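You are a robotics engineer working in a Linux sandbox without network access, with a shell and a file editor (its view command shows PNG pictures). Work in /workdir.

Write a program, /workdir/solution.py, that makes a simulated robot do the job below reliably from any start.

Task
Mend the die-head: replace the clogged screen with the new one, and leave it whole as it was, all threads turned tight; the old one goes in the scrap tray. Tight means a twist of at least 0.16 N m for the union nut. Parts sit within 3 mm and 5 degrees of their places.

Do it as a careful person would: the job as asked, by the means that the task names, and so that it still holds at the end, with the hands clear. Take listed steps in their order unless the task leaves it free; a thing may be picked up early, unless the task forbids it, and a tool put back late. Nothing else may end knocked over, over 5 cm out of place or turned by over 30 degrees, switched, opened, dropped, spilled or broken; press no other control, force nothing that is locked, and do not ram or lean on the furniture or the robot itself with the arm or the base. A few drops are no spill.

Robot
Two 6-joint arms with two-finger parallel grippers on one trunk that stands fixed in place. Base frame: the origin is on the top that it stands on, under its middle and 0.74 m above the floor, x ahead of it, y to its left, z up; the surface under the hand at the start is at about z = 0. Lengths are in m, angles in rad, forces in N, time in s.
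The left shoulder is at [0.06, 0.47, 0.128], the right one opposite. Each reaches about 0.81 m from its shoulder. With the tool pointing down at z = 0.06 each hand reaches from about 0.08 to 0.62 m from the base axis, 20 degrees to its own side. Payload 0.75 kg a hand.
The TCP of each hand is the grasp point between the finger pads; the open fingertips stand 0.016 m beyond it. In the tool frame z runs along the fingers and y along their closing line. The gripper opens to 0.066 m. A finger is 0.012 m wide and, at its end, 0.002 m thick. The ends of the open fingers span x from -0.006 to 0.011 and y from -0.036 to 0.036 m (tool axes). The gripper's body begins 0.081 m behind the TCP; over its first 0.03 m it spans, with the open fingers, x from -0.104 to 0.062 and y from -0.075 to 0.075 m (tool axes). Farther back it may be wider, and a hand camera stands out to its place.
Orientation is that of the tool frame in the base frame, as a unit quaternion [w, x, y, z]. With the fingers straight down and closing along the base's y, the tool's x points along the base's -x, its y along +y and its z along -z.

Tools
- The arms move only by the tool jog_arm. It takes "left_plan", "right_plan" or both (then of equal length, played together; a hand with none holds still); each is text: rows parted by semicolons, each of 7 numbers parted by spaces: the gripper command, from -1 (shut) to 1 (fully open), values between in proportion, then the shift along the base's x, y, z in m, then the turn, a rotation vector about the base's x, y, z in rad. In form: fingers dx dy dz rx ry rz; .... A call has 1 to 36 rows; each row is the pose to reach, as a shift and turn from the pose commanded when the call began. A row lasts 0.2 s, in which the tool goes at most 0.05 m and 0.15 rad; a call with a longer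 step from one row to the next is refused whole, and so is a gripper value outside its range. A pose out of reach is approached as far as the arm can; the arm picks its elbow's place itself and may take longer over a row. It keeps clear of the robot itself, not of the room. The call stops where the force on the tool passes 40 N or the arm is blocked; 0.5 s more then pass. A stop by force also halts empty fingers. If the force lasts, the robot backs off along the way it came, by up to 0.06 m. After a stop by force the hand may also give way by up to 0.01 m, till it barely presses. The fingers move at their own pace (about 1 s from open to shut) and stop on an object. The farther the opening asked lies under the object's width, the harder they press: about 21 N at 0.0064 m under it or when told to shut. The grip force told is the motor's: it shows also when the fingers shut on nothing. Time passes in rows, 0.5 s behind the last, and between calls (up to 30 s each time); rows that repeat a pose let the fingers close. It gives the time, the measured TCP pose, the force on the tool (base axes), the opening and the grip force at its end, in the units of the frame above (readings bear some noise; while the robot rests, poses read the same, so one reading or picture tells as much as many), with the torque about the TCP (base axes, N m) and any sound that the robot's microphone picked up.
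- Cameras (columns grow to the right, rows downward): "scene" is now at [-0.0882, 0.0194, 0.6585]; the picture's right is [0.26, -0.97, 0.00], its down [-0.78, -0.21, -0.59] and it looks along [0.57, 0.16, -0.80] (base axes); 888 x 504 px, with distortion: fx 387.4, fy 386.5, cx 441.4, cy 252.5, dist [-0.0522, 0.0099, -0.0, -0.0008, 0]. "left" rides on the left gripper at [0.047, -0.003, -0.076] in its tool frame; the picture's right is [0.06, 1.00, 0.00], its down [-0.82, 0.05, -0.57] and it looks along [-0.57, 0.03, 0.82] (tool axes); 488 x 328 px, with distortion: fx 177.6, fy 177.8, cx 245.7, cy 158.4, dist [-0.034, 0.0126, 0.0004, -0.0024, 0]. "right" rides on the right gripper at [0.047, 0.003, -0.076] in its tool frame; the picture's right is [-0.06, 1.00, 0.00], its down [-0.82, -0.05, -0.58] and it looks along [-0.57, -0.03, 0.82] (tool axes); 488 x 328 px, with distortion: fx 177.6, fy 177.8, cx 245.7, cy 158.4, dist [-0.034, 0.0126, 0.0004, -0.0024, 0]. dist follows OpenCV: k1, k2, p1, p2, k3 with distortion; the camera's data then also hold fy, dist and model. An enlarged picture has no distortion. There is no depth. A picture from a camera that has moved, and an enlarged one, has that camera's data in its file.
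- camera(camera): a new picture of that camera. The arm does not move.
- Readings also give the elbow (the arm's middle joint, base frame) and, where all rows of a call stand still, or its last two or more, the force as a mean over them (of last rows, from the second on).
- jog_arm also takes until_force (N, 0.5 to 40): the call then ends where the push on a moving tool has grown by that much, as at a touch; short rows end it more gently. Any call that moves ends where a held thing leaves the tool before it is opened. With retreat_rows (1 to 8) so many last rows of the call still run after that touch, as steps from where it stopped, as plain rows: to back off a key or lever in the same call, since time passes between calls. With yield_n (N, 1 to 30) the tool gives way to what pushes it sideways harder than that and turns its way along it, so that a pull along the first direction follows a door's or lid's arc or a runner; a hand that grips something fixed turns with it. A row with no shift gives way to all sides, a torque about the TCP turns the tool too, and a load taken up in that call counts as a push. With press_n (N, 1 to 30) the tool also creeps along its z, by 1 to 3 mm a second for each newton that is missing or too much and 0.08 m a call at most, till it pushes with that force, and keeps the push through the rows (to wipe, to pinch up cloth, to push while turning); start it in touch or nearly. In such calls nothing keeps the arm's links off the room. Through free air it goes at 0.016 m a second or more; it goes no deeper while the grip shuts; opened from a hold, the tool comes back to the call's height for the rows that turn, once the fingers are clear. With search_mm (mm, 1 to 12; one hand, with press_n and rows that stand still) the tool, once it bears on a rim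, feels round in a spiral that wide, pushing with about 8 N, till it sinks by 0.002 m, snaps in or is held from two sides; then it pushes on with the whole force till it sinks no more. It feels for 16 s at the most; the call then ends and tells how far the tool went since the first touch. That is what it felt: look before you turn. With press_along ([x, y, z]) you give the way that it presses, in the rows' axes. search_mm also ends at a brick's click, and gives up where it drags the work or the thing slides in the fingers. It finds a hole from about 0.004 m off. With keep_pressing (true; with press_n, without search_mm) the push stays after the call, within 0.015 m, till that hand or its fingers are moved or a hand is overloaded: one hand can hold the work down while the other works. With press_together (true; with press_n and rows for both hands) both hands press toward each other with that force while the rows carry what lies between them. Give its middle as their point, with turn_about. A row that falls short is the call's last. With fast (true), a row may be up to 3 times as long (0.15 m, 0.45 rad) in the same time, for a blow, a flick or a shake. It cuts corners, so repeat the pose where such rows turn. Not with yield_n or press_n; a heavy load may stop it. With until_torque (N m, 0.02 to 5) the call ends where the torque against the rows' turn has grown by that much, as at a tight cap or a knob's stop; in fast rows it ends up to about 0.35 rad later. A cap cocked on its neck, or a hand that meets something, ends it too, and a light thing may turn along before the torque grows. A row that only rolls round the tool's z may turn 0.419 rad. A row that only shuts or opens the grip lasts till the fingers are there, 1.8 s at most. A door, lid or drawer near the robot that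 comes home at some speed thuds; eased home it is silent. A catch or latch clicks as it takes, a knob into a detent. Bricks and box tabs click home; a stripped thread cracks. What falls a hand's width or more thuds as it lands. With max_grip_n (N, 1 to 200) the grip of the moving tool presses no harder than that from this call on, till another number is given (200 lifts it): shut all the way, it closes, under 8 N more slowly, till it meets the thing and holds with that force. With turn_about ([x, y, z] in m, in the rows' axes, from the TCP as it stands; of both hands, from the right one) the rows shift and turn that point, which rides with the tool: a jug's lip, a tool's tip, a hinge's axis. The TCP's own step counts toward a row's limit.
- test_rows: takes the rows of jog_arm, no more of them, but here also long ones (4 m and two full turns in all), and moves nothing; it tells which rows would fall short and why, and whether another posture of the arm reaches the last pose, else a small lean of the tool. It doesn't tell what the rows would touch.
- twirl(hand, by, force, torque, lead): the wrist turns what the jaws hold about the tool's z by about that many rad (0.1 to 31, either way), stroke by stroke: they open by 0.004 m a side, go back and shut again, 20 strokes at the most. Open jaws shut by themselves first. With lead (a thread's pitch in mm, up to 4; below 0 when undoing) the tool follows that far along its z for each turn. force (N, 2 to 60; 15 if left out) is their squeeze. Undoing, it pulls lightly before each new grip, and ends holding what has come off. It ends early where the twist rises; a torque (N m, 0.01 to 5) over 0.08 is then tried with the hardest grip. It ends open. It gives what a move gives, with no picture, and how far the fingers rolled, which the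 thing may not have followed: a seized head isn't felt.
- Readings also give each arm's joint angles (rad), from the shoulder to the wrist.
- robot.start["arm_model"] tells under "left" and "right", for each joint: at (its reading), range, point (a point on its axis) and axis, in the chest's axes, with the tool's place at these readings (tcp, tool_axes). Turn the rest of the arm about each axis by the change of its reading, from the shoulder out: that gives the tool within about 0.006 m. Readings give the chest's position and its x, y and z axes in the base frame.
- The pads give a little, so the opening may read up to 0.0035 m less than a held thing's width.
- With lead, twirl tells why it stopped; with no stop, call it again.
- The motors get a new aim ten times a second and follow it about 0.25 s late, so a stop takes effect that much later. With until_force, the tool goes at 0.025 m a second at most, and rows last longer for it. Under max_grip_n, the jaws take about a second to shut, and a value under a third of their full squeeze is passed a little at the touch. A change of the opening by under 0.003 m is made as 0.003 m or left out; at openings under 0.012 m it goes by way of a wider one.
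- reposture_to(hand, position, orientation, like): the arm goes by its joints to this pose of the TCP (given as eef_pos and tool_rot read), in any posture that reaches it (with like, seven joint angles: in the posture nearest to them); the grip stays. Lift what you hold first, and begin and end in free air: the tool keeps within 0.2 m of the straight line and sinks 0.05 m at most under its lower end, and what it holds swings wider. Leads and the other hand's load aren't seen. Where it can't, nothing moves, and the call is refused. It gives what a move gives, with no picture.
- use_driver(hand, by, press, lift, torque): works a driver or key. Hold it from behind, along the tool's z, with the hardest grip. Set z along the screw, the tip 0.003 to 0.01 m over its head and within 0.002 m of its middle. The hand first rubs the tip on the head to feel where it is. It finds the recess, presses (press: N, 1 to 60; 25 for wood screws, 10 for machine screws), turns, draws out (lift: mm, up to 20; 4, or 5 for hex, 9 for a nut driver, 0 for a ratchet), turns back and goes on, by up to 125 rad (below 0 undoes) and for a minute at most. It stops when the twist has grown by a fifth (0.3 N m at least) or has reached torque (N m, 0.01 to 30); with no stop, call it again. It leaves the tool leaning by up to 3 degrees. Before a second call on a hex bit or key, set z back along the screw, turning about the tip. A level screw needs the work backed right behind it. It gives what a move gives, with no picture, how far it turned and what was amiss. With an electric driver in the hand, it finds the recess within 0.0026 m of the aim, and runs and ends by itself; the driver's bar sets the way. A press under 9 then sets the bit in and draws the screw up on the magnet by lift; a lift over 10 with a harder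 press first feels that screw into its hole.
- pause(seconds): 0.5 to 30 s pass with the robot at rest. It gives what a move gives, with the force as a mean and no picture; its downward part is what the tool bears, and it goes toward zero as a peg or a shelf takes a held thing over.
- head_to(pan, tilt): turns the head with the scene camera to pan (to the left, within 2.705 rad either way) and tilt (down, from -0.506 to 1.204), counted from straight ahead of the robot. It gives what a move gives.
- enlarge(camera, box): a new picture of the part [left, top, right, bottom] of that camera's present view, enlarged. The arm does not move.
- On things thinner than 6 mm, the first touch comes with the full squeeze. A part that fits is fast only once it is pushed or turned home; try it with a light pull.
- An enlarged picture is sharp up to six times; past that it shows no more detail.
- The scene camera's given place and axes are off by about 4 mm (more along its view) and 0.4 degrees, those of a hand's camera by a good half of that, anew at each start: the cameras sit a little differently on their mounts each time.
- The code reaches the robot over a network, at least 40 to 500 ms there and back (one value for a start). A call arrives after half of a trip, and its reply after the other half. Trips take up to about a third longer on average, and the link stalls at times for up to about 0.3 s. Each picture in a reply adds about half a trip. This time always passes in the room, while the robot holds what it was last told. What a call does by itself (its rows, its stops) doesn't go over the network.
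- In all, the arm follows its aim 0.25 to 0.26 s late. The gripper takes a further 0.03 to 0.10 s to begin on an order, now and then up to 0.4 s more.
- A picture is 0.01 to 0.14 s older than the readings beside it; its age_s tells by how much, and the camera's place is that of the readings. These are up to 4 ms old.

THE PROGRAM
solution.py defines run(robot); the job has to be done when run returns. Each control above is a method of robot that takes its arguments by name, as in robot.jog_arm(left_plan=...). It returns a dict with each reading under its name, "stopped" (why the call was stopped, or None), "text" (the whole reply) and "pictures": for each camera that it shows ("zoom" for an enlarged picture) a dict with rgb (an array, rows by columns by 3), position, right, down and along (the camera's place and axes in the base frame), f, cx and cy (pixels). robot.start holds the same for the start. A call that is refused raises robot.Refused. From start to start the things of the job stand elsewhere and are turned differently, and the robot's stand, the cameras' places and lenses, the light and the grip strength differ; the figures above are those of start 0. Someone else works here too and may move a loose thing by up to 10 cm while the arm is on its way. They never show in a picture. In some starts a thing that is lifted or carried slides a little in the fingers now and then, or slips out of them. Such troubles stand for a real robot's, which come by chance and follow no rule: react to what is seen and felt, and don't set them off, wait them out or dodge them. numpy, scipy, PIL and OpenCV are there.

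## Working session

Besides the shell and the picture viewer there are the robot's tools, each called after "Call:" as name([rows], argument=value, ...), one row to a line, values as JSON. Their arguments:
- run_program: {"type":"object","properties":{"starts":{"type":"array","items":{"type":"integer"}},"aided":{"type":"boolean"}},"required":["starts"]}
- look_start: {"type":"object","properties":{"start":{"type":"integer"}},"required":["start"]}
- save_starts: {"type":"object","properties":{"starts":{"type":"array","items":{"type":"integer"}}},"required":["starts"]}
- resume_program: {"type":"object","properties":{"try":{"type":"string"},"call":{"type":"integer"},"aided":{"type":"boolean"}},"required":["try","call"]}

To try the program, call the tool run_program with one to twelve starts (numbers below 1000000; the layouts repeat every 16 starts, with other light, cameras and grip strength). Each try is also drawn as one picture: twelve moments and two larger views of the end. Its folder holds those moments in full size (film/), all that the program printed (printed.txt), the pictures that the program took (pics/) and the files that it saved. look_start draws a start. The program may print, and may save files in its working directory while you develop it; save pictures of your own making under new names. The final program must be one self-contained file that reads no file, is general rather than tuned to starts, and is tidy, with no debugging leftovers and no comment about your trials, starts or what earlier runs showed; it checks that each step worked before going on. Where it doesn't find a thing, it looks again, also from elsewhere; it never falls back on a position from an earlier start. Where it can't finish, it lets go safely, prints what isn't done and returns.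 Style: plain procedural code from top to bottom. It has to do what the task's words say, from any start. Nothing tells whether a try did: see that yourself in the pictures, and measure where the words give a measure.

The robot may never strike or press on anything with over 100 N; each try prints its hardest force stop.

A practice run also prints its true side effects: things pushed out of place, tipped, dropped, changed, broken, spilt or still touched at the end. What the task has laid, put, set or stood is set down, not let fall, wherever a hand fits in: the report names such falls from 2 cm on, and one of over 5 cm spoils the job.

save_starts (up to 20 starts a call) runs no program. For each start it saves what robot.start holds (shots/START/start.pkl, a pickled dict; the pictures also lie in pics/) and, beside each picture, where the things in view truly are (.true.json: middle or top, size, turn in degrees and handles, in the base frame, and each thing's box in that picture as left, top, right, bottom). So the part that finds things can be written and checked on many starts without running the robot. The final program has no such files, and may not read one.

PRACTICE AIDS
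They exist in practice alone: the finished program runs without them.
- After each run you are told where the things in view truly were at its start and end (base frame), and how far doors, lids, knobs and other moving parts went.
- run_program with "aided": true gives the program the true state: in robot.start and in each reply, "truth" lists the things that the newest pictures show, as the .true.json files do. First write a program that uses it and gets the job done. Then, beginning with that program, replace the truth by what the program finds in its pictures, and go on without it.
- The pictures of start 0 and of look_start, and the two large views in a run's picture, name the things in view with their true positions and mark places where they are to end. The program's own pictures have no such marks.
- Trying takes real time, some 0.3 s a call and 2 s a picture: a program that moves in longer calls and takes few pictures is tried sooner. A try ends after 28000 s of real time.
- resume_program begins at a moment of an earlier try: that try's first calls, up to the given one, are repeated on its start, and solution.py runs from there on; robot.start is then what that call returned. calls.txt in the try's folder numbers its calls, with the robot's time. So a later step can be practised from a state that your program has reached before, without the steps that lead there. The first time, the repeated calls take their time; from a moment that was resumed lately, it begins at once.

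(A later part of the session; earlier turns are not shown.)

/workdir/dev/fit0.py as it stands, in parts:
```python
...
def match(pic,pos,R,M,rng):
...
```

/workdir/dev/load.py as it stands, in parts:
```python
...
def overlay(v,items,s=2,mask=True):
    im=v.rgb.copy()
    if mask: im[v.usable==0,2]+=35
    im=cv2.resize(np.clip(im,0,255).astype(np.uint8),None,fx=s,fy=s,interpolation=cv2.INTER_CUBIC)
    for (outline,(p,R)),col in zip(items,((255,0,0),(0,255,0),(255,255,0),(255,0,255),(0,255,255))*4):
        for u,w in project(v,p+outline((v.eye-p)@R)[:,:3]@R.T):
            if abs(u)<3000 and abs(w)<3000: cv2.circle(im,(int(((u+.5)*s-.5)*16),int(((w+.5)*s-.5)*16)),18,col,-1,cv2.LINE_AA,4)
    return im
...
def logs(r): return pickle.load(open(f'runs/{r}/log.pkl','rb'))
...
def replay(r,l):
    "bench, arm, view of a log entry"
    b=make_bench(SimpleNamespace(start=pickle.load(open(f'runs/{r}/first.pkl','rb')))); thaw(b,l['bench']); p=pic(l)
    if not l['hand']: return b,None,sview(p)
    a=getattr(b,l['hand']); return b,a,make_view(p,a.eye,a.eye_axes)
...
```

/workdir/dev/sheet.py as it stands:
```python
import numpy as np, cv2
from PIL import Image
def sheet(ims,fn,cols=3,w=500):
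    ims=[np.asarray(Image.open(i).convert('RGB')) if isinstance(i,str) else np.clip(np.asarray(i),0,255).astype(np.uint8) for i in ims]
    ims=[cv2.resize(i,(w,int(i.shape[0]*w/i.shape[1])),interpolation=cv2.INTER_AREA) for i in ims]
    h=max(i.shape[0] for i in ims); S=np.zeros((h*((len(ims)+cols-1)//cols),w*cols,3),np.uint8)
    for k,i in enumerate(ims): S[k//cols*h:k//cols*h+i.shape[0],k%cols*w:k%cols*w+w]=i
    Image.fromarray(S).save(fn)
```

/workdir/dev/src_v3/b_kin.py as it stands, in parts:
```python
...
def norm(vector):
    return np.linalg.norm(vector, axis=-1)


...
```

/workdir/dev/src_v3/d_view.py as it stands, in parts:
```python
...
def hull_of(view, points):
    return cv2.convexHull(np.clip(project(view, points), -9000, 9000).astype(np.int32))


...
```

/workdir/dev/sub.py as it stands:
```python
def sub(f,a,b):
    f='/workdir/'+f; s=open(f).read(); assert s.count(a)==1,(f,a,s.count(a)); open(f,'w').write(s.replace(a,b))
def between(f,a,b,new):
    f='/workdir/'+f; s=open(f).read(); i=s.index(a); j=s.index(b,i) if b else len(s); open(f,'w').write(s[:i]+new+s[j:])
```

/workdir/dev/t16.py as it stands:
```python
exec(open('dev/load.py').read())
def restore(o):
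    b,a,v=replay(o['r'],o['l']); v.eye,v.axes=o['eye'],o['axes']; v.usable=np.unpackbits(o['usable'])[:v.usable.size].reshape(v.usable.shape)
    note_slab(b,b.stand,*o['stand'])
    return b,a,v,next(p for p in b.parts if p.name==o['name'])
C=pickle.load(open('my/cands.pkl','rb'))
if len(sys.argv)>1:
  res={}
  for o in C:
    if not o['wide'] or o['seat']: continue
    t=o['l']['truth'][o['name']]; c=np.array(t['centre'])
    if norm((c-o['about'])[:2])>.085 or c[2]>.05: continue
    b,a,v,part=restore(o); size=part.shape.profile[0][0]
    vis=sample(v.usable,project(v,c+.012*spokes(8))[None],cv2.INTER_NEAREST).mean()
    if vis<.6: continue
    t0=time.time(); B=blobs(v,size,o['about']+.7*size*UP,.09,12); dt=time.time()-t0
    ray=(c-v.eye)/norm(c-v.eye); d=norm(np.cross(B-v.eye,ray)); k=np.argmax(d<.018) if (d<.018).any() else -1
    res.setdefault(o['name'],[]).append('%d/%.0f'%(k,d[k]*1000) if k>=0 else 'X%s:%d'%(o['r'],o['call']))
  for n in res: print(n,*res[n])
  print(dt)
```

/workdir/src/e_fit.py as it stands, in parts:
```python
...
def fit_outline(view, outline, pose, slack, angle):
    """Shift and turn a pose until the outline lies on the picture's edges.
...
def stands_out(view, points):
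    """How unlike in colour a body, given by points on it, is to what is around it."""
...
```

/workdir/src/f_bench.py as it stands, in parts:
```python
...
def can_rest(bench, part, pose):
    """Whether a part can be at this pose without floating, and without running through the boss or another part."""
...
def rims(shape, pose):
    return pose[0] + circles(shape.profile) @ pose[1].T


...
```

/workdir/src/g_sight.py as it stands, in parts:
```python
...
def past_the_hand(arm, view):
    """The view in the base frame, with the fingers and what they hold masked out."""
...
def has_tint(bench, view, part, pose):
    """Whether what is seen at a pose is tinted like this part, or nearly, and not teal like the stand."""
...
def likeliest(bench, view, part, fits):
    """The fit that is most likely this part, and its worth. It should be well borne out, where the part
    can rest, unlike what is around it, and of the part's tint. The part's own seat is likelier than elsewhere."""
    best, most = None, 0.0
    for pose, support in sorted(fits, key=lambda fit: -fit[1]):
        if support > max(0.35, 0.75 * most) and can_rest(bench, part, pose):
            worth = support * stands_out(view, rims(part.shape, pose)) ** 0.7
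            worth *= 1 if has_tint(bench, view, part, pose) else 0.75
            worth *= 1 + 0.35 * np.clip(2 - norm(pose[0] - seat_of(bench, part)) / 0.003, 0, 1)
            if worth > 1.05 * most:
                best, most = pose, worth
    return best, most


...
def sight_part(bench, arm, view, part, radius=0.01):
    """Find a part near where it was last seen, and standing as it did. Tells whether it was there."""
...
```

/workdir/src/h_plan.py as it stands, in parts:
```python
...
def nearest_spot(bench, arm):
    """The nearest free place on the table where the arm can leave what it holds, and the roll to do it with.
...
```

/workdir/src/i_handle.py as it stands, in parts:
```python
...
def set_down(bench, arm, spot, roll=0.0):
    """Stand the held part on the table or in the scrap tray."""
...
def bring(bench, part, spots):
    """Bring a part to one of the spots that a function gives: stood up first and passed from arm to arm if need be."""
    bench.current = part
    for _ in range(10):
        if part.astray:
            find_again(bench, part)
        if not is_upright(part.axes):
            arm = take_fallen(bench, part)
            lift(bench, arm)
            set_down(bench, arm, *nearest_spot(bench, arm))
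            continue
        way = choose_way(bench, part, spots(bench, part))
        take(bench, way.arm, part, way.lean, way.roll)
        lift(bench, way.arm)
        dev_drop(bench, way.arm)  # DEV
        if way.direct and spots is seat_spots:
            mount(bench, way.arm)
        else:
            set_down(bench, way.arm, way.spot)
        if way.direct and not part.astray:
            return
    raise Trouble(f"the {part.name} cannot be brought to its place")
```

```bash
cd /workdir && cat src/h_plan.py dev/dbg.py dev/final.py dev/build.sh
```

```text
# ---------------------------------------------------------------- finding room

def grip_pose(arm, spot, lean=0.0, roll=0.0):
    """The tool's pose with the fingertips at a spot."""
    axes = pointing_down(heading_to(arm, spot) - roll, lean)
    return spot - axes @ PINCH, axes


def carry_pose(arm, foot, roll=0.0):
    """The tool's pose with the held part at a place, and as upright as the hand can lean to make it."""
    axes = pointing_down(heading_to(arm, foot) - roll)
    swing = righting(axes @ arm.hold[1][:, 2])
    axes = turn(swing * UTMOST_LEAN / max(UTMOST_LEAN, norm(swing))) @ axes
    return foot - axes @ arm.hold[0] + sink(arm.held.shape, axes @ arm.hold[1]) * UP, axes


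def posts_on(bench, but=None):
    parts = [np.r_[part.place[:2], 0.06, 0.08] if part.astray else np.r_[summit(part), part.shape.radius]
             for part in standing(bench) if part is not but]
    boss = [np.r_[bench.stand.place + height * UP, radius] for radius, height in BOSS]
    return np.vstack([MAST, np.pad(bench.leaflet, [(0, 0), (0, 1)]), *boss, *parts])


def room(arm, posts, pose):
    """How far the arm and what it holds are from the posts, and the arm from being stretched, folded or straight at the wrist."""
    place, axes = pose
    wrist = place - HAND_LENGTH * axes[:, 2]
    span = wrist - arm.shoulder
    hinge = np.cross(UP, span) / norm(span[:2])
    elbow = arm.shoulder + span / 2 + np.cross(span, hinge) * np.sqrt(max(0, LINK ** 2 / (span @ span) - 0.25))
    bend = np.cross(wrist - elbow, axes[:, 2]) @ hinge / LINK
    middles = np.vstack([place + HAND_BALLS[:, :3] @ axes.T, np.linspace(elbow, wrist, 9), np.linspace(elbow, arm.shoulder, 6)])
    radii = np.r_[HAND_BALLS[:, 3], 0.055, [0.035] * 14]
    if arm.held:
        rim = rims(arm.held.shape, (place + axes @ arm.hold[0], axes @ arm.hold[1]))[::2]
        middles, radii = np.vstack([middles, rim]), np.r_[radii, np.zeros(len(rim))]
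    beside, above = cdist(middles[:, :2], posts[:, :2]) - posts[:, 3], middles[:, 2:] - posts[:, 2]
    gap = (np.hypot(beside.clip(0), above.clip(0)).min(1) - radii).min()
    from_base = min(norm((place - arm.shoulder)[:2]) - 0.17, norm(span[:2]) - 0.14)
    return min(gap, from_base, 2 * LINK - norm(span), 0.1 * (bend - 0.1))


def needed_heights(arm, posts, poses, enough):
    """The heights to which the poses have to be raised, in one hump, to have enough room."""
    heights = []
    for place, axes in poses:
        rooms = [room(arm, posts, (place, axes))]
        while rooms[-1] < enough - 0.001 and len(rooms) < 30:
            rooms.append(room(arm, posts, (place + 0.007 * len(rooms) * UP, axes)))
        heights.append(place[2] + 0.007 * np.argmax(rooms - 0.0001 * np.arange(len(rooms))))
    return np.minimum(np.maximum.accumulate(heights), np.maximum.accumulate(heights[::-1])[::-1])


def plan_route(bench, arm, goal):
    """Poses that lead to a goal: with a part in the hand low, over the table, and round things rather than over them."""
    start, posts = tool_pose(arm), np.vstack([posts_on(bench), TABLE])
    count = 2 + int(max(norm(goal[0] - start[0]) / 0.016, norm(turn_between(goal[1], start[1])) / 0.11))
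    poses = arc(arm, start, goal, count)[:-1]
    if arm.held:
        poses = [(np.r_[place[:2], min(start[0][2], goal[0][2])], axes) for place, axes in poses]
    enough = np.clip(min(room(arm, posts, start), room(arm, posts, goal)), 0.017, MARGIN)
    aside = np.cross(UP, goal[0] - start[0]) / max(0.2, norm((goal[0] - start[0])[:2]))
    bulge = np.outer(np.sin(np.pi * np.arange(1, count) / count), aside)
    ramps = 0.018 * abs(np.subtract.outer(np.arange(1, count), np.arange(count + 1)))
    routes = []
    for bow in (0, -0.04, 0.04, -0.08, 0.08, -0.12, 0.12, -0.16, 0.16) if arm.held else (0, -0.06, 0.06):
        route = [(place + bow * out, axes) for (place, axes), out in zip(poses, bulge)]
        heights = (np.r_[start[0][2], needed_heights(arm, posts, route, enough), goal[0][2]] - ramps).max(1)
        route = [(np.r_[place[:2], height], axes) for (place, axes), height in zip(route, heights)]
        least = min(enough, *(room(arm, posts, pose) for pose in route))
        edge = inland(bench, [place for place, _ in route]).min(initial=0.08) if arm.held else 0
        routes.append((least - 0.15 * heights.mean() - 0.2 * bow ** 2 + 0.05 * edge, route))
        routes[-1] += ("bow %.2f top %.0f room %.0f edge %.0f" % (bow, heights.max() * 1000, least * 1000, edge * 1000),)  # DEV
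    dbg("travel", arm.hand, goal[0] * 1000, max(routes, key=lambda route: route[0])[2])  # DEV
    return max(routes, key=lambda route: route[0])[1] + [goal]


def ease(arm, posts, shape, foot, roll=0.0):
    """For each of the leans, how easily a part is taken or left at a place."""
    posts = posts[norm(posts[:, :2] - foot[:2]) > 0.02]
    heights = (shape.grip_height, max(shape.height + HOVER, shape.grip_height + shape.overlap + 0.015))
    rooms = [[room(arm, posts, grip_pose(arm, foot + height * UP, lean, roll)) for height in heights] for lean in LEANS]
    return np.min(rooms, axis=1).clip(None, 0.04) - 0.02 * LEANS - 0.008 * abs(roll)


def meets_rim(bench, arm, part, roll):
    """Whether the fingers, shutting on a part, would cross a tray's rim or the stand's edge."""
    sweep = [[x, y, 0] for x in (-0.007, 0, 0.007) for y in np.linspace(-1, 1, 21) * (part.shape.grip_width / 2 + 0.013)]
    sweep = part.place + sweep @ pointing_down(heading_to(arm, part.place) - roll).T
    low = part.place[2] + part.shape.grip_height < SLAB_HEIGHT + 0.003
    return low and min(abs(beyond_edge(slab, sweep) + TRAY_WALL / 2).min() for slab in bench.slabs) < TRAY_WALL


def pinch_spot(bench, arm, part, lean, roll):
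    """Where to take a part: low down, unless the fingers have to stay above a rim."""
    if meets_rim(bench, arm, part, roll):
        return np.r_[part.place[:2], SLAB_HEIGHT + 0.0025 + 0.005 * np.sin(lean)]
    return part.place + part.shape.grip_height * UP


def ease_of_taking(bench, arm, part):
    """For each of the leans, how easily a part is taken where it stands, and with which roll."""
    posts, rolls = posts_on(bench), np.linspace(-1.5, 1.5, 11)
    table = np.array([ease(arm, posts, part.shape, part.place, roll) - (0.02 + 0.05 * LEANS) * meets_rim(bench, arm, part, roll)
                      for roll in rolls])
    return table.max(0), rolls[table.argmax(0)]


def ease_of_leaving(bench, arm, part, spots):
    """For each of the spots and leans, how easily a part is left there."""
    posts = posts_on(bench, part)
    return np.array([ease(arm, posts, part.shape, spot) for spot in spots]).reshape(-1, len(LEANS))


def away_from_parts(bench, part, spots):
    for other in standing(bench):
        if other is not part:
            spots = spots[norm((spots - other.place)[:, :2]) > 0.11]
    return spots


def table_spots(bench, part):
    """Free places on the bare table."""
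    spots = bench.bare[norm(bench.bare - bench.stand.place) > 0.15]
    for slab in bench.slabs:
        spots = spots[beyond_edge(slab, spots) > 0.042]
    for arm in bench.arms:
        spots = spots[norm((spots - arm.shoulder)[:, :2]) > 0.22]
    return away_from_parts(bench, part, spots)


def parking_spots(bench, part):
    """Free places left of the stand and well within the left arm's reach: first those near it, far from the
    table's edge, and in another direction from the stand than the parts that are parked already."""
    spots = table_spots(bench, part)
    seen = (spots - bench.left.shoulder) @ turn(heading_to(bench.left, bench.stand.place) * UP)
    spots = spots[(norm(seen[:, :2]) < 0.45) & (seen[:, 1] > 0.12) & (spots[:, 0] > 0.1)]
    lanes = spots - bench.stand.place
    cost = norm(lanes) - 2 * inland(bench, spots).clip(None, 0.1)
    for other in standing(bench):
        if other is not part and not other.mounted:
            lane = (other.place - bench.stand.place) * [1, 1, 0]
            cost -= 2 * (norm(np.cross(lanes, lane)) / np.maximum(norm(lanes), norm(lane))).clip(None, 0.06)
    return spots[np.argsort(cost)[:120]]


def scrap_spots(bench, part):
    """Places in the scrap tray, the middle first."""
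    inside = np.array([[x, y, TRAY_FLOOR] for x in np.linspace(-0.038, 0.038, 7) for y in np.linspace(-0.058, 0.058, 9)])
    return away_from_parts(bench, part, bench.scrap.place + inside[np.argsort(norm(inside))] @ bench.scrap.axes.T)


def seat_spots(bench, part):
    return np.array([seat_of(bench, part)])


def best_way(bench, arm, part, spots, limits=1.0):
    """The easiest way for an arm to take a part and leave it at one of the spots, the earlier the better."""
    if not len(spots):
        return SimpleNamespace(ease=-1.0)
    taking, rolls = ease_of_taking(bench, arm, part)
    leaving = np.minimum(ease_of_leaving(bench, arm, part, spots).T, limits)
    table = np.minimum(leaving, taking[:, None])
    lean, spot = np.unravel_index((table + 0.3 * leaving - np.linspace(0, 0.005, len(spots))).argmax(), table.shape)
    return SimpleNamespace(arm=arm, lean=LEANS[lean], roll=rolls[lean], spot=spots[spot], ease=table[lean, spot], direct=True)


def way_to_other_hand(bench, part, spots, goal):
    """The easiest way to leave a part at one of the spots where the other arm can take it."""
    giver, taker = sorted(bench.arms, key=lambda arm: -ease_of_taking(bench, arm, part)[0].max())
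    detour = norm(spots - part.place) + norm(spots - goal) - norm(goal - part.place)
    spots = spots[(detour < 0.25) & (norm(spots - giver.shoulder) < 0.72) & (norm(spots - taker.shoulder) < 0.72)]
    way = best_way(bench, giver, part, spots, ease_of_leaving(bench, taker, part, spots).max(1))
    way.direct = False
    return way


def choose_way(bench, part, spots):
    """How to bring a part to one of the spots, or failing that to the arm that reaches them.

    The arms pass a part to each other over the table, and over the scrap tray's floor only
    where they have no room to meet elsewhere."""
    way = max((best_way(bench, arm, part, spots) for arm in bench.arms), key=lambda way: way.ease)
    if way.ease < 0.008 and len(spots):
        by_table, by_tray = (way_to_other_hand(bench, part, common(bench, part), spots[0]) for common in (table_spots, scrap_spots))
        relay = by_table if by_table.ease > by_tray.ease - 0.012 else by_tray
        way = relay if relay.ease > way.ease + 0.005 else way
    if way.ease < -0.01:
        raise Trouble(f"there is no room to move the {part.name}")
    dbg("way", part.name, way.arm.hand, way.lean, way.roll, way.spot * 1000, "ease %.0f" % (way.ease * 1000), way.direct)  # DEV
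    return way


def waist_pose(part, axes):
    """The tool's pose with the fingertips just past a part's middle."""
    return waist_of(part.shape, (part.place, part.axes)) + 0.002 * axes[:, 2] - axes @ PINCH, axes


def grip_for_fallen(bench, part):
    """The arm and the tool's axes with which a tilted part is most easily taken and turned towards upright."""
    posts, axis = posts_on(bench, part), part.axes[:, 2]
    posts = posts[norm(posts[:, :2] - part.place[:2]) > 0.02]
    ways = []
    for arm, step, lean, cant in product(bench.arms, range(16), np.linspace(-1, 1, 11) * UTMOST_LEAN, (0, -0.2, 0.2, -0.4, 0.4)):
        heading = np.arctan2(axis[1], axis[0]) + step * np.pi / 8
        roll = np.angle(np.exp(1j * (heading + cant * axis[2] - heading_to(arm, part.place))))
        axes = turn(cant * axis) @ pointing_down(heading, lean)
        skew = axes[:, 1] @ axis
        if abs(skew) < 0.2 and abs(roll) < 2 and np.hypot(lean, cant) < UTMOST_LEAN + 0.01:
            pose = waist_pose(part, turn(skew * np.cross(axis, axes[:, 1])) @ axes)
            least = min(0.02, *(room(arm, posts, (pose[0] + lift * UP, pose[1])) for lift in (0, 0.06)))
            slant = np.arccos(np.clip(-pose[1][:, 2] @ axis, -1, 1))
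            cost = 0.004 * (abs(roll) + abs(lean) + slant) + 0.02 * abs(cant) + 0.03 * max(0, slant - UTMOST_LEAN) ** 2
            ways.append(SimpleNamespace(worth=least + min(0, 6 * least - 0.03) - cost, room=least, arm=arm, axes=pose[1]))
    way = max(ways, key=lambda way: way.worth)
    dbg("fallen", part.name, way.arm.hand, "room %.0f" % (way.room * 1000), np.round(way.axes[:, 2] * 100), np.round(way.axes[:, 1] * 100))  # DEV
    if way.room < -0.01:
        raise Trouble(f"there is no room to pick up the {part.name}")
    return way.arm, way.axes


def nearest_spot(bench, arm):
    """The nearest free place on the table where the arm can leave what it holds, and the roll to do it with.

    A part that cannot be stood up in one go is best left where the hand can lean either way to take it again."""
    posts, spots = posts_on(bench), table_spots(bench, arm.held)
    cost = norm(spots - from_tool(arm, arm.hold)[0]) + 0.3 * norm(spots - arm.shoulder) - 2 * inland(bench, spots).clip(None, 0.12)
    again = (-0.55, 0.55) if -arm.hold[1][2, 2] < np.cos(UTMOST_LEAN + 0.25) else ()
    for enough, leans in ((MARGIN, again), (0.01, again), (0.01, ())):
        for spot, roll in product(spots[np.argsort(cost)], (0, -0.8, 0.8, -1.5, 1.5)):
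            poses = [grip_pose(arm, spot + arm.held.shape.radius * UP, lean, roll) for lean in leans]
            poses += [carry_pose(arm, spot + lift * UP, roll) for lift in (0, 0.05)]
            if all(room(arm, posts, pose) > enough for pose in poses):
                return spot, roll
    raise Trouble(f"there is no room to put down the {arm.held.name}")


import pickle, time, traceback, os
np.set_printoptions(precision=1, suppress=True, linewidth=200)
LOG = []
TRUTH = {}
NOTES = []
CALLS = [0]
RESUME = None
BENCH = [None]
def dbg(*a): NOTES.append('[%d] ' % CALLS[0] + ' '.join(str(x) for x in a))
def save_log():
    pickle.dump(MOVES, open('moves.pkl', 'wb')); pickle.dump(LOG, open('log.pkl', 'wb')); open('notes.txt', 'w').write('\n'.join(NOTES) + '\n')
NAMES = ('left', 'right', 'stand', 'scrap', 'spares', 'old', 'new', 'plate', 'die', 'nut')
def freeze(b, full=False):
    if b is None: return None
    S = {n: {k: v for k, v in vars(getattr(b, n)).items() if k not in ('robot', 'reply', 'outline', 'shape', 'held', 'tint')} for n in NAMES}
    S['held'] = {a.hand: a.held and a.held.name for a in b.arms}
    S['rest'] = {k: v for k, v in vars(b).items() if k not in NAMES + ('robot', 'arms', 'slabs', 'parts', 'current') and (full or k not in ('bare', 'first_view'))}
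    S['current'] = b.current and b.current.name
    return pickle.loads(pickle.dumps(S))
def thaw(b, S):
    for n in NAMES: vars(getattr(b, n)).update(pickle.loads(pickle.dumps(S[n])))
    vars(b).update(S['rest']); b.current = next((p for p in b.parts if p.name == S.get('current')), None)
    for a in b.arms: a.held = next((p for p in b.parts if p.name == S['held'][a.hand]), None)
def small(picture):
    p = dict(picture); p['rgb'] = cv2.imencode('.png', np.asarray(p['rgb'], np.uint8))[1]; return p
def dev_look(arm, picture): LOG.append(dict(call=CALLS[0], pic=small(picture), hand=arm.hand, bench=freeze(BENCH[0]), truth=dict(TRUTH)))
def dev_scene(picture): LOG.append(dict(call=CALLS[0], pic=small(picture), hand=None, bench=freeze(BENCH[0]), truth=dict(TRUTH)))
def tr(*names):
    if TRUTH: dbg('    truth', [(n, t.get('centre'), t.get('yaw'), t.get('tilt')) for n, t in TRUTH.items() if any(k in n for k in names)])
def st(arm, tag):
    r = arm.reply; h = arm.hand
    dbg(tag, 't', r['t'], 'p', tool_pose(arm)[0] * 1e3, 'F', r[h + '_contact_force'], 'open', arm.opening, r[h + '_gripper_force'])
class Spy:
    def __init__(s, robot):
        s.robot = robot; s.start = robot.start; s.Refused = robot.Refused; s.t = 0
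        for t in robot.start.get('truth') or []: TRUTH[t['name']] = t
        if RESUME: s.start = pickle.load(open(os.path.dirname(RESUME) + '/first.pkl', 'rb'))
        pickle.dump(dict(s.start), open('first.pkl', 'wb'))
    def __getattr__(s, name):
        def call(**k):
            CALLS[0] += 1
            r = getattr(s.robot, name)(**k); s.t = r.get('t', s.t)
            for t in r.get('truth') or []: TRUTH[t['name']] = t
            odd = [l for l in r['text'].split('\n') if 'sound' in l.lower() or 'heard' in l.lower()]
            if r.get('stopped') or odd: dbg('!!', name, r.get('stopped'), odd)
            return r
        return call
RECOVERING = [0]
def dev_recovering():
    r, RECOVERING[0] = RECOVERING[0], 0
    return r
def dev_resume(bench, steps):
    BENCH[0] = bench
    if not RESUME: return dev_steps(steps)
    words, RECOVERING[0], CALLS[0], S, DROPS[:] = pickle.load(open(RESUME, 'rb')); thaw(bench, S); r = bench.robot.pause(seconds=.5)
    for a in bench.arms: take_readings(a, r)
    return dev_steps(steps[[s.__name__ for s in steps].index(words):])
def dev_steps(steps): return steps
def dev_step(bench, words, tries):
    dbg('=====', words, tries, 't', bench.robot.t); pickle.dump((words, tries, CALLS[0], freeze(bench, True), list(DROPS)), open('at%d.pkl' % CALLS[0], 'wb'))
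DROPS = []   # injected drops: (name, extra height, extra lean, roll)
def dev_drop(bench, arm):
    for d in DROPS:
        if d[0] in arm.held.name:
            DROPS.remove(d); spot = nearest_spot(bench, arm)[0]; dbg('DROP', d)
            travel(bench, arm, grip_pose(arm, spot + (arm.held.shape.grip_height + d[1]) * UP, d[2], d[3]))
            part, arm.held = arm.held, None; set_fingers(arm, 1); arm.held = part; arm.load = 0; raise Mishap('injected drop')
SLIP = dict(carry=0, axis=0, seed=0, most=6)
true_travel, true_hold = travel, hold_on_axis
def dev_rng(arm):
    return np.random.default_rng([SLIP['seed'], CALLS[0], int(abs(arm.q[0]) * 1e5)])
def dev_release(arm, poses):
    SLIP['most'] -= 1; part, arm.held = arm.held, None; arm.load = 0
    dbg('INJECT', part.name, from_tool(arm, arm.hold)[0] * 1000)
    arm.grip = min(1, 2 * (arm.opening + .009) / FULL_OPENING - 1)
    move(arm, poses); arm.held = part; raise Mishap('injected ' + part.name)
def travel(bench, arm, goal):
    rng = dev_rng(arm)
    if arm.held and SLIP['most'] and rng.random() < SLIP['carry']:
        route = plan_route(bench, arm, goal); k = int(rng.integers(1, len(route)))
        move(arm, route[:k]); dev_release(arm, (route[k:] + [goal] * 4)[:4])
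    true_travel(bench, arm, goal)
def hold_on_axis(bench, arm, height, within):
    if SLIP['most'] and dev_rng(arm).random() < SLIP['axis']: dev_release(arm, [tool_pose(arm)] * 4)
    true_hold(bench, arm, height, within)
MOVES = []
def dev_move(arm, *a): MOVES.append((CALLS[0], arm.hand, arm.q, arm.load, norm((arm.read_place - arm.shoulder)[:2]), arm.stickiness) + a)
true_run = run
def run(robot):
    robot = Spy(robot)
    try: true_run(robot); print('ENDED', CALLS[0], 't', robot.t)
    except Exception as e:
        dbg(traceback.format_exc()); print('CRASH', CALLS[0], repr(e))
    finally: save_log()
import glob, ast, builtins
text=''.join(open(f).read() for f in sorted(glob.glob('/workdir/src/*.py')))
text=''.join(l for l in text.splitlines(True) if '# DEV' not in l)
open('/workdir/solution.py','w').write(text)
tree=ast.parse(text); top=set()
for n in tree.body:
    if isinstance(n,(ast.FunctionDef,ast.ClassDef)):
        if n.name in top: print('twice',n.name)
        top.add(n.name)
    elif isinstance(n,(ast.Import,ast.ImportFrom)): top|={a.asname or a.name for a in n.names}
    elif isinstance(n,ast.Assign): top|={x.id for t in n.targets for x in ast.walk(t) if isinstance(x,ast.Name)}
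loads=lambda n:{x.id for x in ast.walk(n) if isinstance(x,ast.Name) and isinstance(x.ctx,ast.Load)}
print('unused:',top-loads(tree)-{'run'})
for n in tree.body:
    if isinstance(n,ast.FunctionDef):
        st={x.id for x in ast.walk(n) if isinstance(x,ast.Name) and isinstance(x.ctx,ast.Store)}|{x.arg for x in ast.walk(n) if isinstance(x,ast.arg)}|{x.name for x in ast.walk(n) if isinstance(x,(ast.FunctionDef,ast.ExceptHandler)) and x is not n and x.name}
        if st-loads(n)-{'_'}: print(n.name,'unused',st-loads(n)-{'_'})
        if loads(n)-st-top-set(dir(builtins)): print(n.name,'undefined',loads(n)-st-top-set(dir(builtins)))
        if st&top: print(n.name,'shadows',st&top)
L=text.splitlines(); print(len(L),'lines; long:',[(i+1,len(l)) for i,l in enumerate(L) if len(l)>120])
#!/bin/bash
# usage: dev/build.sh [runs/NNN_startK/atCALL.pkl]
cd /workdir; cat src/*.py dev/dbg.py > solution.py
[ -n "$1" ] && echo "RESUME = '/workdir/$1'" >> solution.py
python -c "import ast;ast.parse(open('solution.py').read())"; python -m pyflakes solution.py 2>/dev/null
true
```

```bash
cd /workdir && cat dev/sub.py dev/load.py dev/ov.py dev/t18.py dev/r31.py; ls runs | tail -30
```

```text
def sub(f,a,b):
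    f='/workdir/'+f; s=open(f).read(); assert s.count(a)==1,(f,a,s.count(a)); open(f,'w').write(s.replace(a,b))
def between(f,a,b,new):
    f='/workdir/'+f; s=open(f).read(); i=s.index(a); j=s.index(b,i) if b else len(s); open(f,'w').write(s[:i]+new+s[j:])
import sys,glob,pickle; sys.path.insert(0,'dev')
for f in sorted(glob.glob('src/*.py')): exec(open(f).read())
exec(open('dev/dbg.py').read())
from sheet import sheet
def fake(n):
    return SimpleNamespace(start=pickle.load(open(f'shots/{n}/start.pkl','rb')))
def oldview(l,hidef=True):
    pic=l['pic']; v=make_view(pic,pic['position'],camera_axes(pic))
    if hidef and l['tag']!='scene': hide_fingers(v,SimpleNamespace(opening=l['opening']),l['tool'])
    return v
def overlay(v,items,s=2,mask=True):
    im=v.rgb.copy()
    if mask: im[v.usable==0,2]+=35
    im=cv2.resize(np.clip(im,0,255).astype(np.uint8),None,fx=s,fy=s,interpolation=cv2.INTER_CUBIC)
    for (outline,(p,R)),col in zip(items,((255,0,0),(0,255,0),(255,255,0),(255,0,255),(0,255,255))*4):
        for u,w in project(v,p+outline((v.eye-p)@R)[:,:3]@R.T):
            if abs(u)<3000 and abs(w)<3000: cv2.circle(im,(int(((u+.5)*s-.5)*16),int(((w+.5)*s-.5)*16)),18,col,-1,cv2.LINE_AA,4)
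    return im
import json
def truth(n):
    T={}
    for f in glob.glob(f'shots/{n}/pics/*.true.json'):
        d=json.load(open(f)); d=d if isinstance(d,list) else d.get('things',d)
        for t in d:
            if 'centre' in t: T[t['name']]=t
    return T
SHOTS=sorted(int(f.split('/')[1]) for f in glob.glob('shots/*'))
def surveys():
    return {int(f.split('start')[1].split('/')[0]):pickle.load(open(f,'rb')) for f in sorted(glob.glob('runs/019*/out.pkl')+glob.glob('runs/020*/out.pkl'))}
def sview(pic): return make_view(pic,np.array(pic['position']),camera_axes(pic))
def hview(l): return make_view(l['pic'],l['arm'].eye,l['arm'].eye_axes)
def logs(r): return pickle.load(open(f'runs/{r}/log.pkl','rb'))
def pic(l):
    p=dict(l['pic']); p['rgb']=cv2.imdecode(p['rgb'],1); return p
def replay(r,l):
    "bench, arm, view of a log entry"
    b=make_bench(SimpleNamespace(start=pickle.load(open(f'runs/{r}/first.pkl','rb')))); thaw(b,l['bench']); p=pic(l)
    if not l['hand']: return b,None,sview(p)
    a=getattr(b,l['hand']); return b,a,make_view(p,a.eye,a.eye_axes)
def tagged(l):
    im=pic(l)['rgb'].copy(); cv2.putText(im,str(l['call']),(5,20),0,.7,(0,0,255),2); return im
# ov.py run:call ... : overlay the best rummage fit of these calls
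exec(open('dev/load.py').read())
import re
ims=[]
for arg in sys.argv[1:]:
    r,c=arg.split(':'); l=next(l for l in logs(r) if l['call']==int(c)); best=None
    for line in open(f'runs/{r}/notes.txt'):
        m=re.match(r'\[%s\] rummage (\w+ \w+) \[[^\]]*\] \(array\(\[([^\]]*)\]\), array\(\[([^\]]*)\]\)\) (\S+)'%c,line)
        if m and (best is None or float(m[4])>float(best[4])): best=m
    b,a,v=replay(r,l); part=next(p for p in b.parts if p.name==best[1]); p=np.array(eval(best[2]))/1e3; ax=np.array(eval(best[3]))
    if beyond_edge(b.stand,p)<.03: sight_slab(b,a,v,b.stand,.03)
    v=past_the_hand(a,v); pose,s=fit_outline(v,part.outline,(p,turn(-righting(ax/norm(ax)))),[.003]*3+[.03,.03,1e-4],.01)
    im=overlay(v,[(part.outline,pose)],1); cv2.putText(im,'%s s%.2f o%.2f t%d'%(c,s,stands_out(v,rims(part.shape,pose)),has_tint(b,v,part,pose)),(5,20),0,.7,(0,0,255),2); ims.append(im)
sheet(ims,'my/a.png',min(3,len(ims)),460)
import sys; sys.argv=sys.argv[:1]
exec(open('dev/t16.py').read())
F=pickle.load(open('my/feats.pkl','rb')); np.set_printoptions(precision=2)
R={}
for o,f in zip(C,F):
    if not len(f) or o['r']=='027_start12' and o['call']>322: continue
    b,a,v,part=restore(o)
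    ok=(f[:,1]<.008)&(f[:,2]<12); far=(f[:,1]>.035)
    for tag,m in (('true',ok),('false',far)):
        if m.any(): R.setdefault(('wide' if o['wide'] else 'close',o['name'],tag),[]).append(likeliest(b,v,part,[x for x,k in zip(o['fits'],m) if k])[1])
for k in sorted(R): print(k,len(R[k]),np.percentile(R[k],[0,10,50] if k[2]=='true' else [50,90,100]))
def hand_resume(run_name, start, last):
    global run, dev_resume
    import json, glob
    def dev_resume(bench, steps):
        BENCH[0] = bench; r = bench.robot.pause(seconds=.5)
        for a in bench.arms: take_readings(a, r); anchor(a); sight_fingers(a)
        f = sorted(glob.glob(f'/workdir/runs/{run_name}/pics/*_scene.png'))[1]
        p = json.load(open(f[:-3] + 'json')); p['rgb'] = cv2.imread(f)[..., ::-1]
        bench.first_view, bench.gaze = make_view(p, np.array(p['position']), camera_axes(p)), dict(pan=0, tilt=1.15)
        look_over_bench(bench)
        bench.old.mounted = False; spot_part(bench, bench.old, bench.scrap.place, .12)
        bench.new.place, bench.new.mounted = seat_of(bench, bench.new), True
        bench.nut.place, bench.nut.mounted, bench.nut.astray, bench.current = np.array(last), False, True, bench.nut
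        RECOVERING[0] = 1
        return steps[4:5]
    def run(robot):
        robot = Spy(robot); robot.start = pickle.load(open(f'/workdir/shots/{start}/start.pkl', 'rb')); pickle.dump(robot.start, open('first.pkl', 'wb'))
        try: true_run(robot); print('ENDED', CALLS[0], 't', robot.t)
        except Exception as e: dbg(traceback.format_exc()); print('CRASH', CALLS[0], repr(e))
        finally: save_log()
026_start13
026_start6
026_start7
026_start8
026_start9
027_start10
027_start11
027_start12
027_start15
028_start10
028_start12
028_start15
028_start3
029_start3
030_start15
031_start100
031_start101
031_start102
031_start103
031_start104
031_start105
031_start106
031_start107
031_start108
031_start109
031_start110
031_start111
032_start100
034_start100
035_start109
```

```bash
cd /workdir && grep -n "def has_tint" -A12 src/g_sight.py | head -20; cat dev/t17.py; grep -n "changes" runs/03[245]*/notes.txt runs/028*/notes.txt | cut -c1-300 | head
```

```text
62:def has_tint(bench, view, part, pose):
63-    """Whether what is seen at a pose is tinted like this part, or nearly, and not teal like the stand."""
64-    cover = cv2.fillConvexPoly(np.zeros_like(view.usable), hull_of(view, rims(part.shape, pose)), 1) & view.usable
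65-    if not cover.any():
66-        return False
67-    red, green, blue = np.log(view.rgb[cover > 0] + 8).T
68-    light = np.log(np.percentile(view.rgb[view.usable > 0].max(1), 75) + 8)
69-    tint = np.array([np.percentile(red - blue, 70), np.median(green) - light])
70-    nearest = min(norm(tint - other.tint) for other in bench.parts)
71-    return norm(tint - part.tint) < nearest + 0.3 and np.mean(green - red > 0.25) < 0.12
72-
73-
74-def likeliest(bench, view, part, fits):
# worth of the ordinary sightings
exec(open('dev/load.py').read())
import re
from multiprocessing import Pool
def work(r):
    global likeliest
    L={l['call']:l for l in logs(r)}; out=[]
    for line in open(f'runs/{r}/notes.txt'):
        m=re.match(r'\[(\d+)\]\s+part (\w+ \w+) ',line)
        if not m or int(m[1]) not in L: continue
        l=L[int(m[1])]; b,a,v=replay(r,l); part=next(p for p in b.parts if p.name==m[2])
        if part.place is None or not sight_part(b,a,v,part,.045 if v.lens[0,0]<200 else .01): continue
        w=past_the_hand(a,v); pose=part.place,part.axes
        s=fit_outline(w,part.outline,pose,[1e-4]*6,.005)[1]
        out.append((r,l['call'],m[2],part.mounted,v.lens[0,0]<200,s,stands_out(w,rims(part.shape,pose)),has_tint(b,w,part,pose) and can_rest(b,part,pose)))
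    return out
if __name__=='__main__':
    with Pool(2) as p: R=sum(p.map(work,[f.split('/')[1] for pre in sys.argv[1:] for f in sorted(glob.glob(f'runs/{pre}*/notes.txt'))],1),[])
    np.set_printoptions(precision=2)
    for key in sorted({x[2:5] for x in R}):
        X=[x for x in R if x[2:5]==key]; A=np.array([x[5:] for x in X],float)
        print(key,len(X),'s',np.percentile(A[:,0],[0,10,50]),'out',np.percentile(A[:,1],[0,10,50]),'prod',np.percentile(A[:,0]*A[:,1],[0,10,50]),'tint %.2f'%A[:,2].mean(),X[(A[:,0]*A[:,1]).argmin()][:2])
runs/034_start100/notes.txt:23:[17] changes [[  801.4  -355.2    12. ]
runs/035_start109/notes.txt:23:[17] changes [[ 308.8  476.4   12. ]
```

```bash
cd /workdir && cat > dev/t19.py <<'E'
exec(open('dev/load.py').read())
import re
from multiprocessing import Pool
def teal(view,part,pose):
    cover = cv2.fillConvexPoly(np.zeros_like(view.usable), hull_of(view, rims(part.shape, pose)), 1) & view.usable
    red, green, blue = np.log(view.rgb[cover > 0] + 8).T
    return np.mean(green-red>.25)
def work(r):
    L={l['call']:l for l in logs(r)}; out=[]
    for line in list(open(f'runs/{r}/notes.txt'))[::2]:
        m=re.match(r'\[(\d+)\]\s+part (\w+ \w+) ',line)
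        if not m or int(m[1]) not in L: continue
        l=L[int(m[1])]; b,a,v=replay(r,l); part=next(p for p in b.parts if p.name==m[2])
        if part.place is None or not sight_part(b,a,v,part,.045 if v.lens[0,0]<200 else .01): continue
        w=past_the_hand(a,v); pose=part.place,part.axes
        out.append((r,l['call'],m[2],part.mounted,teal(w,part,pose)))
    return out
if __name__=='__main__':
    with Pool(2) as p: R=sum(p.map(work,[f.split('/')[1] for pre in sys.argv[1:] for f in sorted(glob.glob(f'runs/{pre}*/notes.txt'))],1),[])
    np.set_printoptions(precision=2)
    for key in sorted({x[2:4] for x in R}):
        X=[x for x in R if x[2:4]==key]; A=np.array([x[4] for x in X],float)
        print(key,len(X),np.percentile(A,[50,90,100]),X[A.argmax()][:2])
E
time python dev/t19.py 026 028; sed -n 23,30p runs/034_start100/notes.txt | cut -c1-200;  sed -n 23,30p runs/035_start109/notes.txt | cut -c1-200
```

```text
('breaker plate', False) 21 [0. 0. 0.] ('026_start1', 279)
('breaker plate', True) 19 [0.   0.01 0.04] ('026_start13', 185)
('clogged screen', False) 4 [0. 0. 0.] ('026_start13', 226)
('clogged screen', True) 10 [0.   0.01 0.01] ('028_start12', 313)
('new screen', False) 82 [0. 0. 0.] ('026_start13', 14)
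('new screen', True) 7 [0. 0. 0.] ('026_start1', 275)
('strand die', False) 25 [0. 0. 0.] ('026_start1', 201)
('strand die', True) 27 [0. 0. 0.] ('026_start1', 182)
('union nut', False) 23 [0. 0. 0.] ('026_start1', 336)
('union nut', True) 254 [0.01 0.04 0.11] ('028_start3', 274)
[17] changes [[  801.4  -355.2    12. ]
 [  704.2  1084.6    12. ]
 [  336.     76.     12. ]
 [  566.9  -811.6    12. ]
 [  502.3  -912.3    12. ]
 [  551.   -183.     12. ]
 [  540.8   260.8    12. ]
 [  923.6  -695.1    12. ]
[17] changes [[ 308.8  476.4   12. ]
 [  62.8 -143.7   12. ]
 [  58.1  240.1   12. ]
 [  43.8  286.7   12. ]
 [ 543.6  764.9   12. ]
 [ 639.   831.3   12. ]
 [ 116.2  278.5   12. ]
 [ 552.1 -779.3   12. ]
real	0m36.620s
user	1m1.738s
sys	0m2.454s
```

```bash
cd /workdir && python - <<'E'
exec(open('dev/sub.py').read())
between('src/g_sight.py','def has_tint','def likeliest','''def tint_match(bench, view, part, pose):
    """From 0 to 1, how far what is seen at a pose is tinted like this part, and not like another or like the stand."""
    cover = cv2.fillConvexPoly(np.zeros_like(view.usable), hull_of(view, rims(part.shape, pose)), 1) & view.usable
    if not cover.any():
        return 0.0
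    red, green, blue = np.log(view.rgb[cover > 0] + 8).T
    light = np.log(np.percentile(view.rgb[view.usable > 0].max(1), 75) + 8)
    tint = np.array([np.percentile(red - blue, 70), np.median(green) - light])
    like_another = min(norm(tint - other.tint) for other in bench.parts) < norm(tint - part.tint) - 0.3
    teal = np.mean(green - red > 0.25)
    return np.clip(1.15 - 1.5 * teal, 0.4, 0.75 if like_another else 1)


''')
sub('src/g_sight.py','''            worth = support * stands_out(view, rims(part.shape, pose)) ** 0.7
            worth *= 1 if has_tint(bench, view, part, pose) else 0.75
''','''            worth = support * stands_out(view, rims(part.shape, pose)) ** 0.7 * tint_match(bench, view, part, pose)
''')
sub('src/i_handle.py','''            set_down(bench, arm, *nearest_spot(bench, arm))
            continue''','''            set_down(bench, arm, *nearest_spot(bench, arm))
            part.astray = True
            continue''')
E
cat dev/t16.py; cat > dev/t20.py <<'E'
import sys; sys.argv=sys.argv[:1]
exec(open('dev/t16.py').read())
from multiprocessing import Pool
F=pickle.load(open('my/feats.pkl','rb')); np.set_printoptions(precision=2)
def work(i):
    o,f=C[i],F[i]; out=[]
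    if not len(f) or o['r']=='027_start12' and o['call']>322: return out
    b,a,v,part=restore(o)
    ok=(f[:,1]<.008)&(f[:,2]<12); far=(f[:,1]>.035)
    for tag,m in (('true',ok),('false',far)):
        if m.any():
            fits=sorted([x for x,k in zip(o['fits'],m) if k],key=lambda x:-x[1])
            more=[fit_outline(v,part.outline,p,[.003]*3+[.1,.1,1e-4],.015) for p,_ in fits[:8]]
            out.append((('wide' if o['wide'] else 'close',o['name'],tag),likeliest(b,v,part,fits)[1],likeliest(b,v,part,fits+more)[1]))
    return out
if __name__=='__main__':
    with Pool(2) as p: X=sum(p.map(work,range(len(C))),[])
    for k in sorted({x[0] for x in X}):
        A=np.array([x[1:] for x in X if x[0]==k]); print(k,len(A),*np.percentile(A,[0,10,50] if k[2]=='true' else [50,90,100],axis=0).T)
E
time python dev/t20.py
```

```text
exec(open('dev/load.py').read())
def restore(o):
    b,a,v=replay(o['r'],o['l']); v.eye,v.axes=o['eye'],o['axes']; v.usable=np.unpackbits(o['usable'])[:v.usable.size].reshape(v.usable.shape)
    note_slab(b,b.stand,*o['stand'])
    return b,a,v,next(p for p in b.parts if p.name==o['name'])
C=pickle.load(open('my/cands.pkl','rb'))
if len(sys.argv)>1:
  res={}
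  for o in C:
    if not o['wide'] or o['seat']: continue
    t=o['l']['truth'][o['name']]; c=np.array(t['centre'])
    if norm((c-o['about'])[:2])>.085 or c[2]>.05: continue
    b,a,v,part=restore(o); size=part.shape.profile[0][0]
    vis=sample(v.usable,project(v,c+.012*spokes(8))[None],cv2.INTER_NEAREST).mean()
    if vis<.6: continue
    t0=time.time(); B=blobs(v,size,o['about']+.7*size*UP,.09,12); dt=time.time()-t0
    ray=(c-v.eye)/norm(c-v.eye); d=norm(np.cross(B-v.eye,ray)); k=np.argmax(d<.018) if (d<.018).any() else -1
    res.setdefault(o['name'],[]).append('%d/%.0f'%(k,d[k]*1000) if k>=0 else 'X%s:%d'%(o['r'],o['call']))
  for n in res: print(n,*res[n])
  print(dt)
('close', 'breaker plate', 'false') 4 [0.1  0.2  0.23] [0.1  0.21 0.24]
('close', 'breaker plate', 'true') 6 [0.75 0.76 0.78] [0.75 0.76 0.78]
('close', 'clogged screen', 'false') 8 [0.19 0.23 0.29] [0.19 0.24 0.3 ]
('close', 'clogged screen', 'true') 3 [0.79 0.79 0.8 ] [0.79 0.79 0.8 ]
('close', 'new screen', 'false') 26 [0.24 0.31 0.35] [0.26 0.31 0.38]
('close', 'new screen', 'true') 19 [0.52 0.68 0.74] [0.61 0.68 0.75]
('close', 'strand die', 'false') 14 [0.17 0.22 0.26] [0.17 0.23 0.3 ]
('close', 'strand die', 'true') 9 [0.   0.53 0.82] [0.   0.54 0.83]
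('close', 'union nut', 'false') 47 [0.09 0.25 0.4 ] [0.09 0.26 0.4 ]
('close', 'union nut', 'true') 10 [0.24 0.27 0.35] [0.24 0.33 0.39]
('wide', 'breaker plate', 'false') 15 [0.55 0.64 0.68] [0.55 0.62 0.68]
('wide', 'breaker plate', 'true') 15 [0.51 0.53 0.6 ] [0.51 0.53 0.6 ]
('wide', 'clogged screen', 'false') 17 [0.24 0.36 0.37] [0.24 0.36 0.37]
('wide', 'clogged screen', 'true') 7 [0.17 0.17 0.71] [0.18 0.19 0.71]
('wide', 'new screen', 'false') 61 [0.32 0.45 0.55] [0.34 0.46 0.56]
('wide', 'new screen', 'true') 28 [0.3  0.37 0.67] [0.3  0.41 0.69]
('wide', 'strand die', 'false') 35 [0.2  0.29 0.44] [0.21 0.3  0.44]
('wide', 'strand die', 'true') 9 [0.   0.27 0.41] [0.   0.27 0.52]
('wide', 'union nut', 'false') 339 [0.04 0.33 0.6 ] [0.06 0.35 0.6 ]
('wide', 'union nut', 'true') 7 [0.32 0.32 0.37] [0.32 0.33 0.37]
real	1m8.519s
user	2m1.226s
sys	0m0.460s
```

```bash
cd /workdir && cat > dev/t21.py <<'E'
import sys; sys.argv=sys.argv[:1]
exec(open('dev/t16.py').read())
F=pickle.load(open('my/feats.pkl','rb')); np.set_printoptions(precision=2)
ims=[]
for o,f in zip(C,F):
    if not len(f) or o['r']=='027_start12' and o['call']>322 or o['wide'] or o['name'] not in('union nut','strand die'): continue
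    ok=(f[:,1]<.008)&(f[:,2]<12)
    if not ok.any(): continue
    b,a,v,part=restore(o)
    fits=sorted([x for x,k in zip(o['fits'],ok) if k],key=lambda x:-x[1])
    fits+=[fit_outline(v,part.outline,p,[.003]*3+[.1,.1,1e-4],.015) for p,_ in fits[:8]]
    pose,w=likeliest(b,v,part,fits)
    if w>.6: continue
    pose,s=max(fits,key=lambda x:x[1])
    print(o['r'],o['call'],o['name'],round(w,2),round(s,2),stands_out(v,rims(part.shape,pose)),tint_match(b,v,part,pose),can_rest(b,part,pose),pose[0],pose[1][:,2])
    ims.append(overlay(v,[(part.outline,pose)],1))
sheet(ims,'my/a.png',4,360)
E
python dev/t21.py
```

```text
025_start13 198 union nut 0.4 0.54 0.6512137760615979 1.0 True [0.1  0.37 0.03] [ 0.08 -0.95  0.3 ]
025_start13 207 union nut 0.4 0.52 0.6973587803502017 1.0 True [0.09 0.37 0.03] [ 0.15 -0.96  0.22]
025_start13 257 union nut 0.58 0.78 0.652238990223575 1.0 True [0.1  0.37 0.02] [ 0.11 -0.93  0.35]
025_start13 266 union nut 0.38 0.5 0.6798562083780858 1.0 True [0.09 0.37 0.03] [ 0.14 -0.97  0.21]
025_start13 307 union nut 0.24 0.35 0.5817535573131762 1.0 True [0.1  0.37 0.03] [ 0.09 -0.94  0.34]
025_start13 316 union nut 0.35 0.47 0.6516562733478783 1.0 True [0.09 0.37 0.03] [ 0.17 -0.97  0.18]
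025_start13 388 strand die 0.0 0.8 0.9999603363933218 1.0 False [0.07 0.25 0.07] [-0.    0.01  1.  ]
025_start13 433 union nut 0.38 0.5 0.688276045241816 1.0 True [0.09 0.37 0.03] [ 0.16 -0.96  0.22]
025_start13 628 union nut 0.39 0.51 0.6901056507600489 1.0 True [0.09 0.37 0.03] [ 0.16 -0.96  0.22]
025_start13 649 union nut 0.34 0.45 0.6749902838246957 1.0 True [0.09 0.37 0.03] [ 0.17 -0.96  0.23]
```

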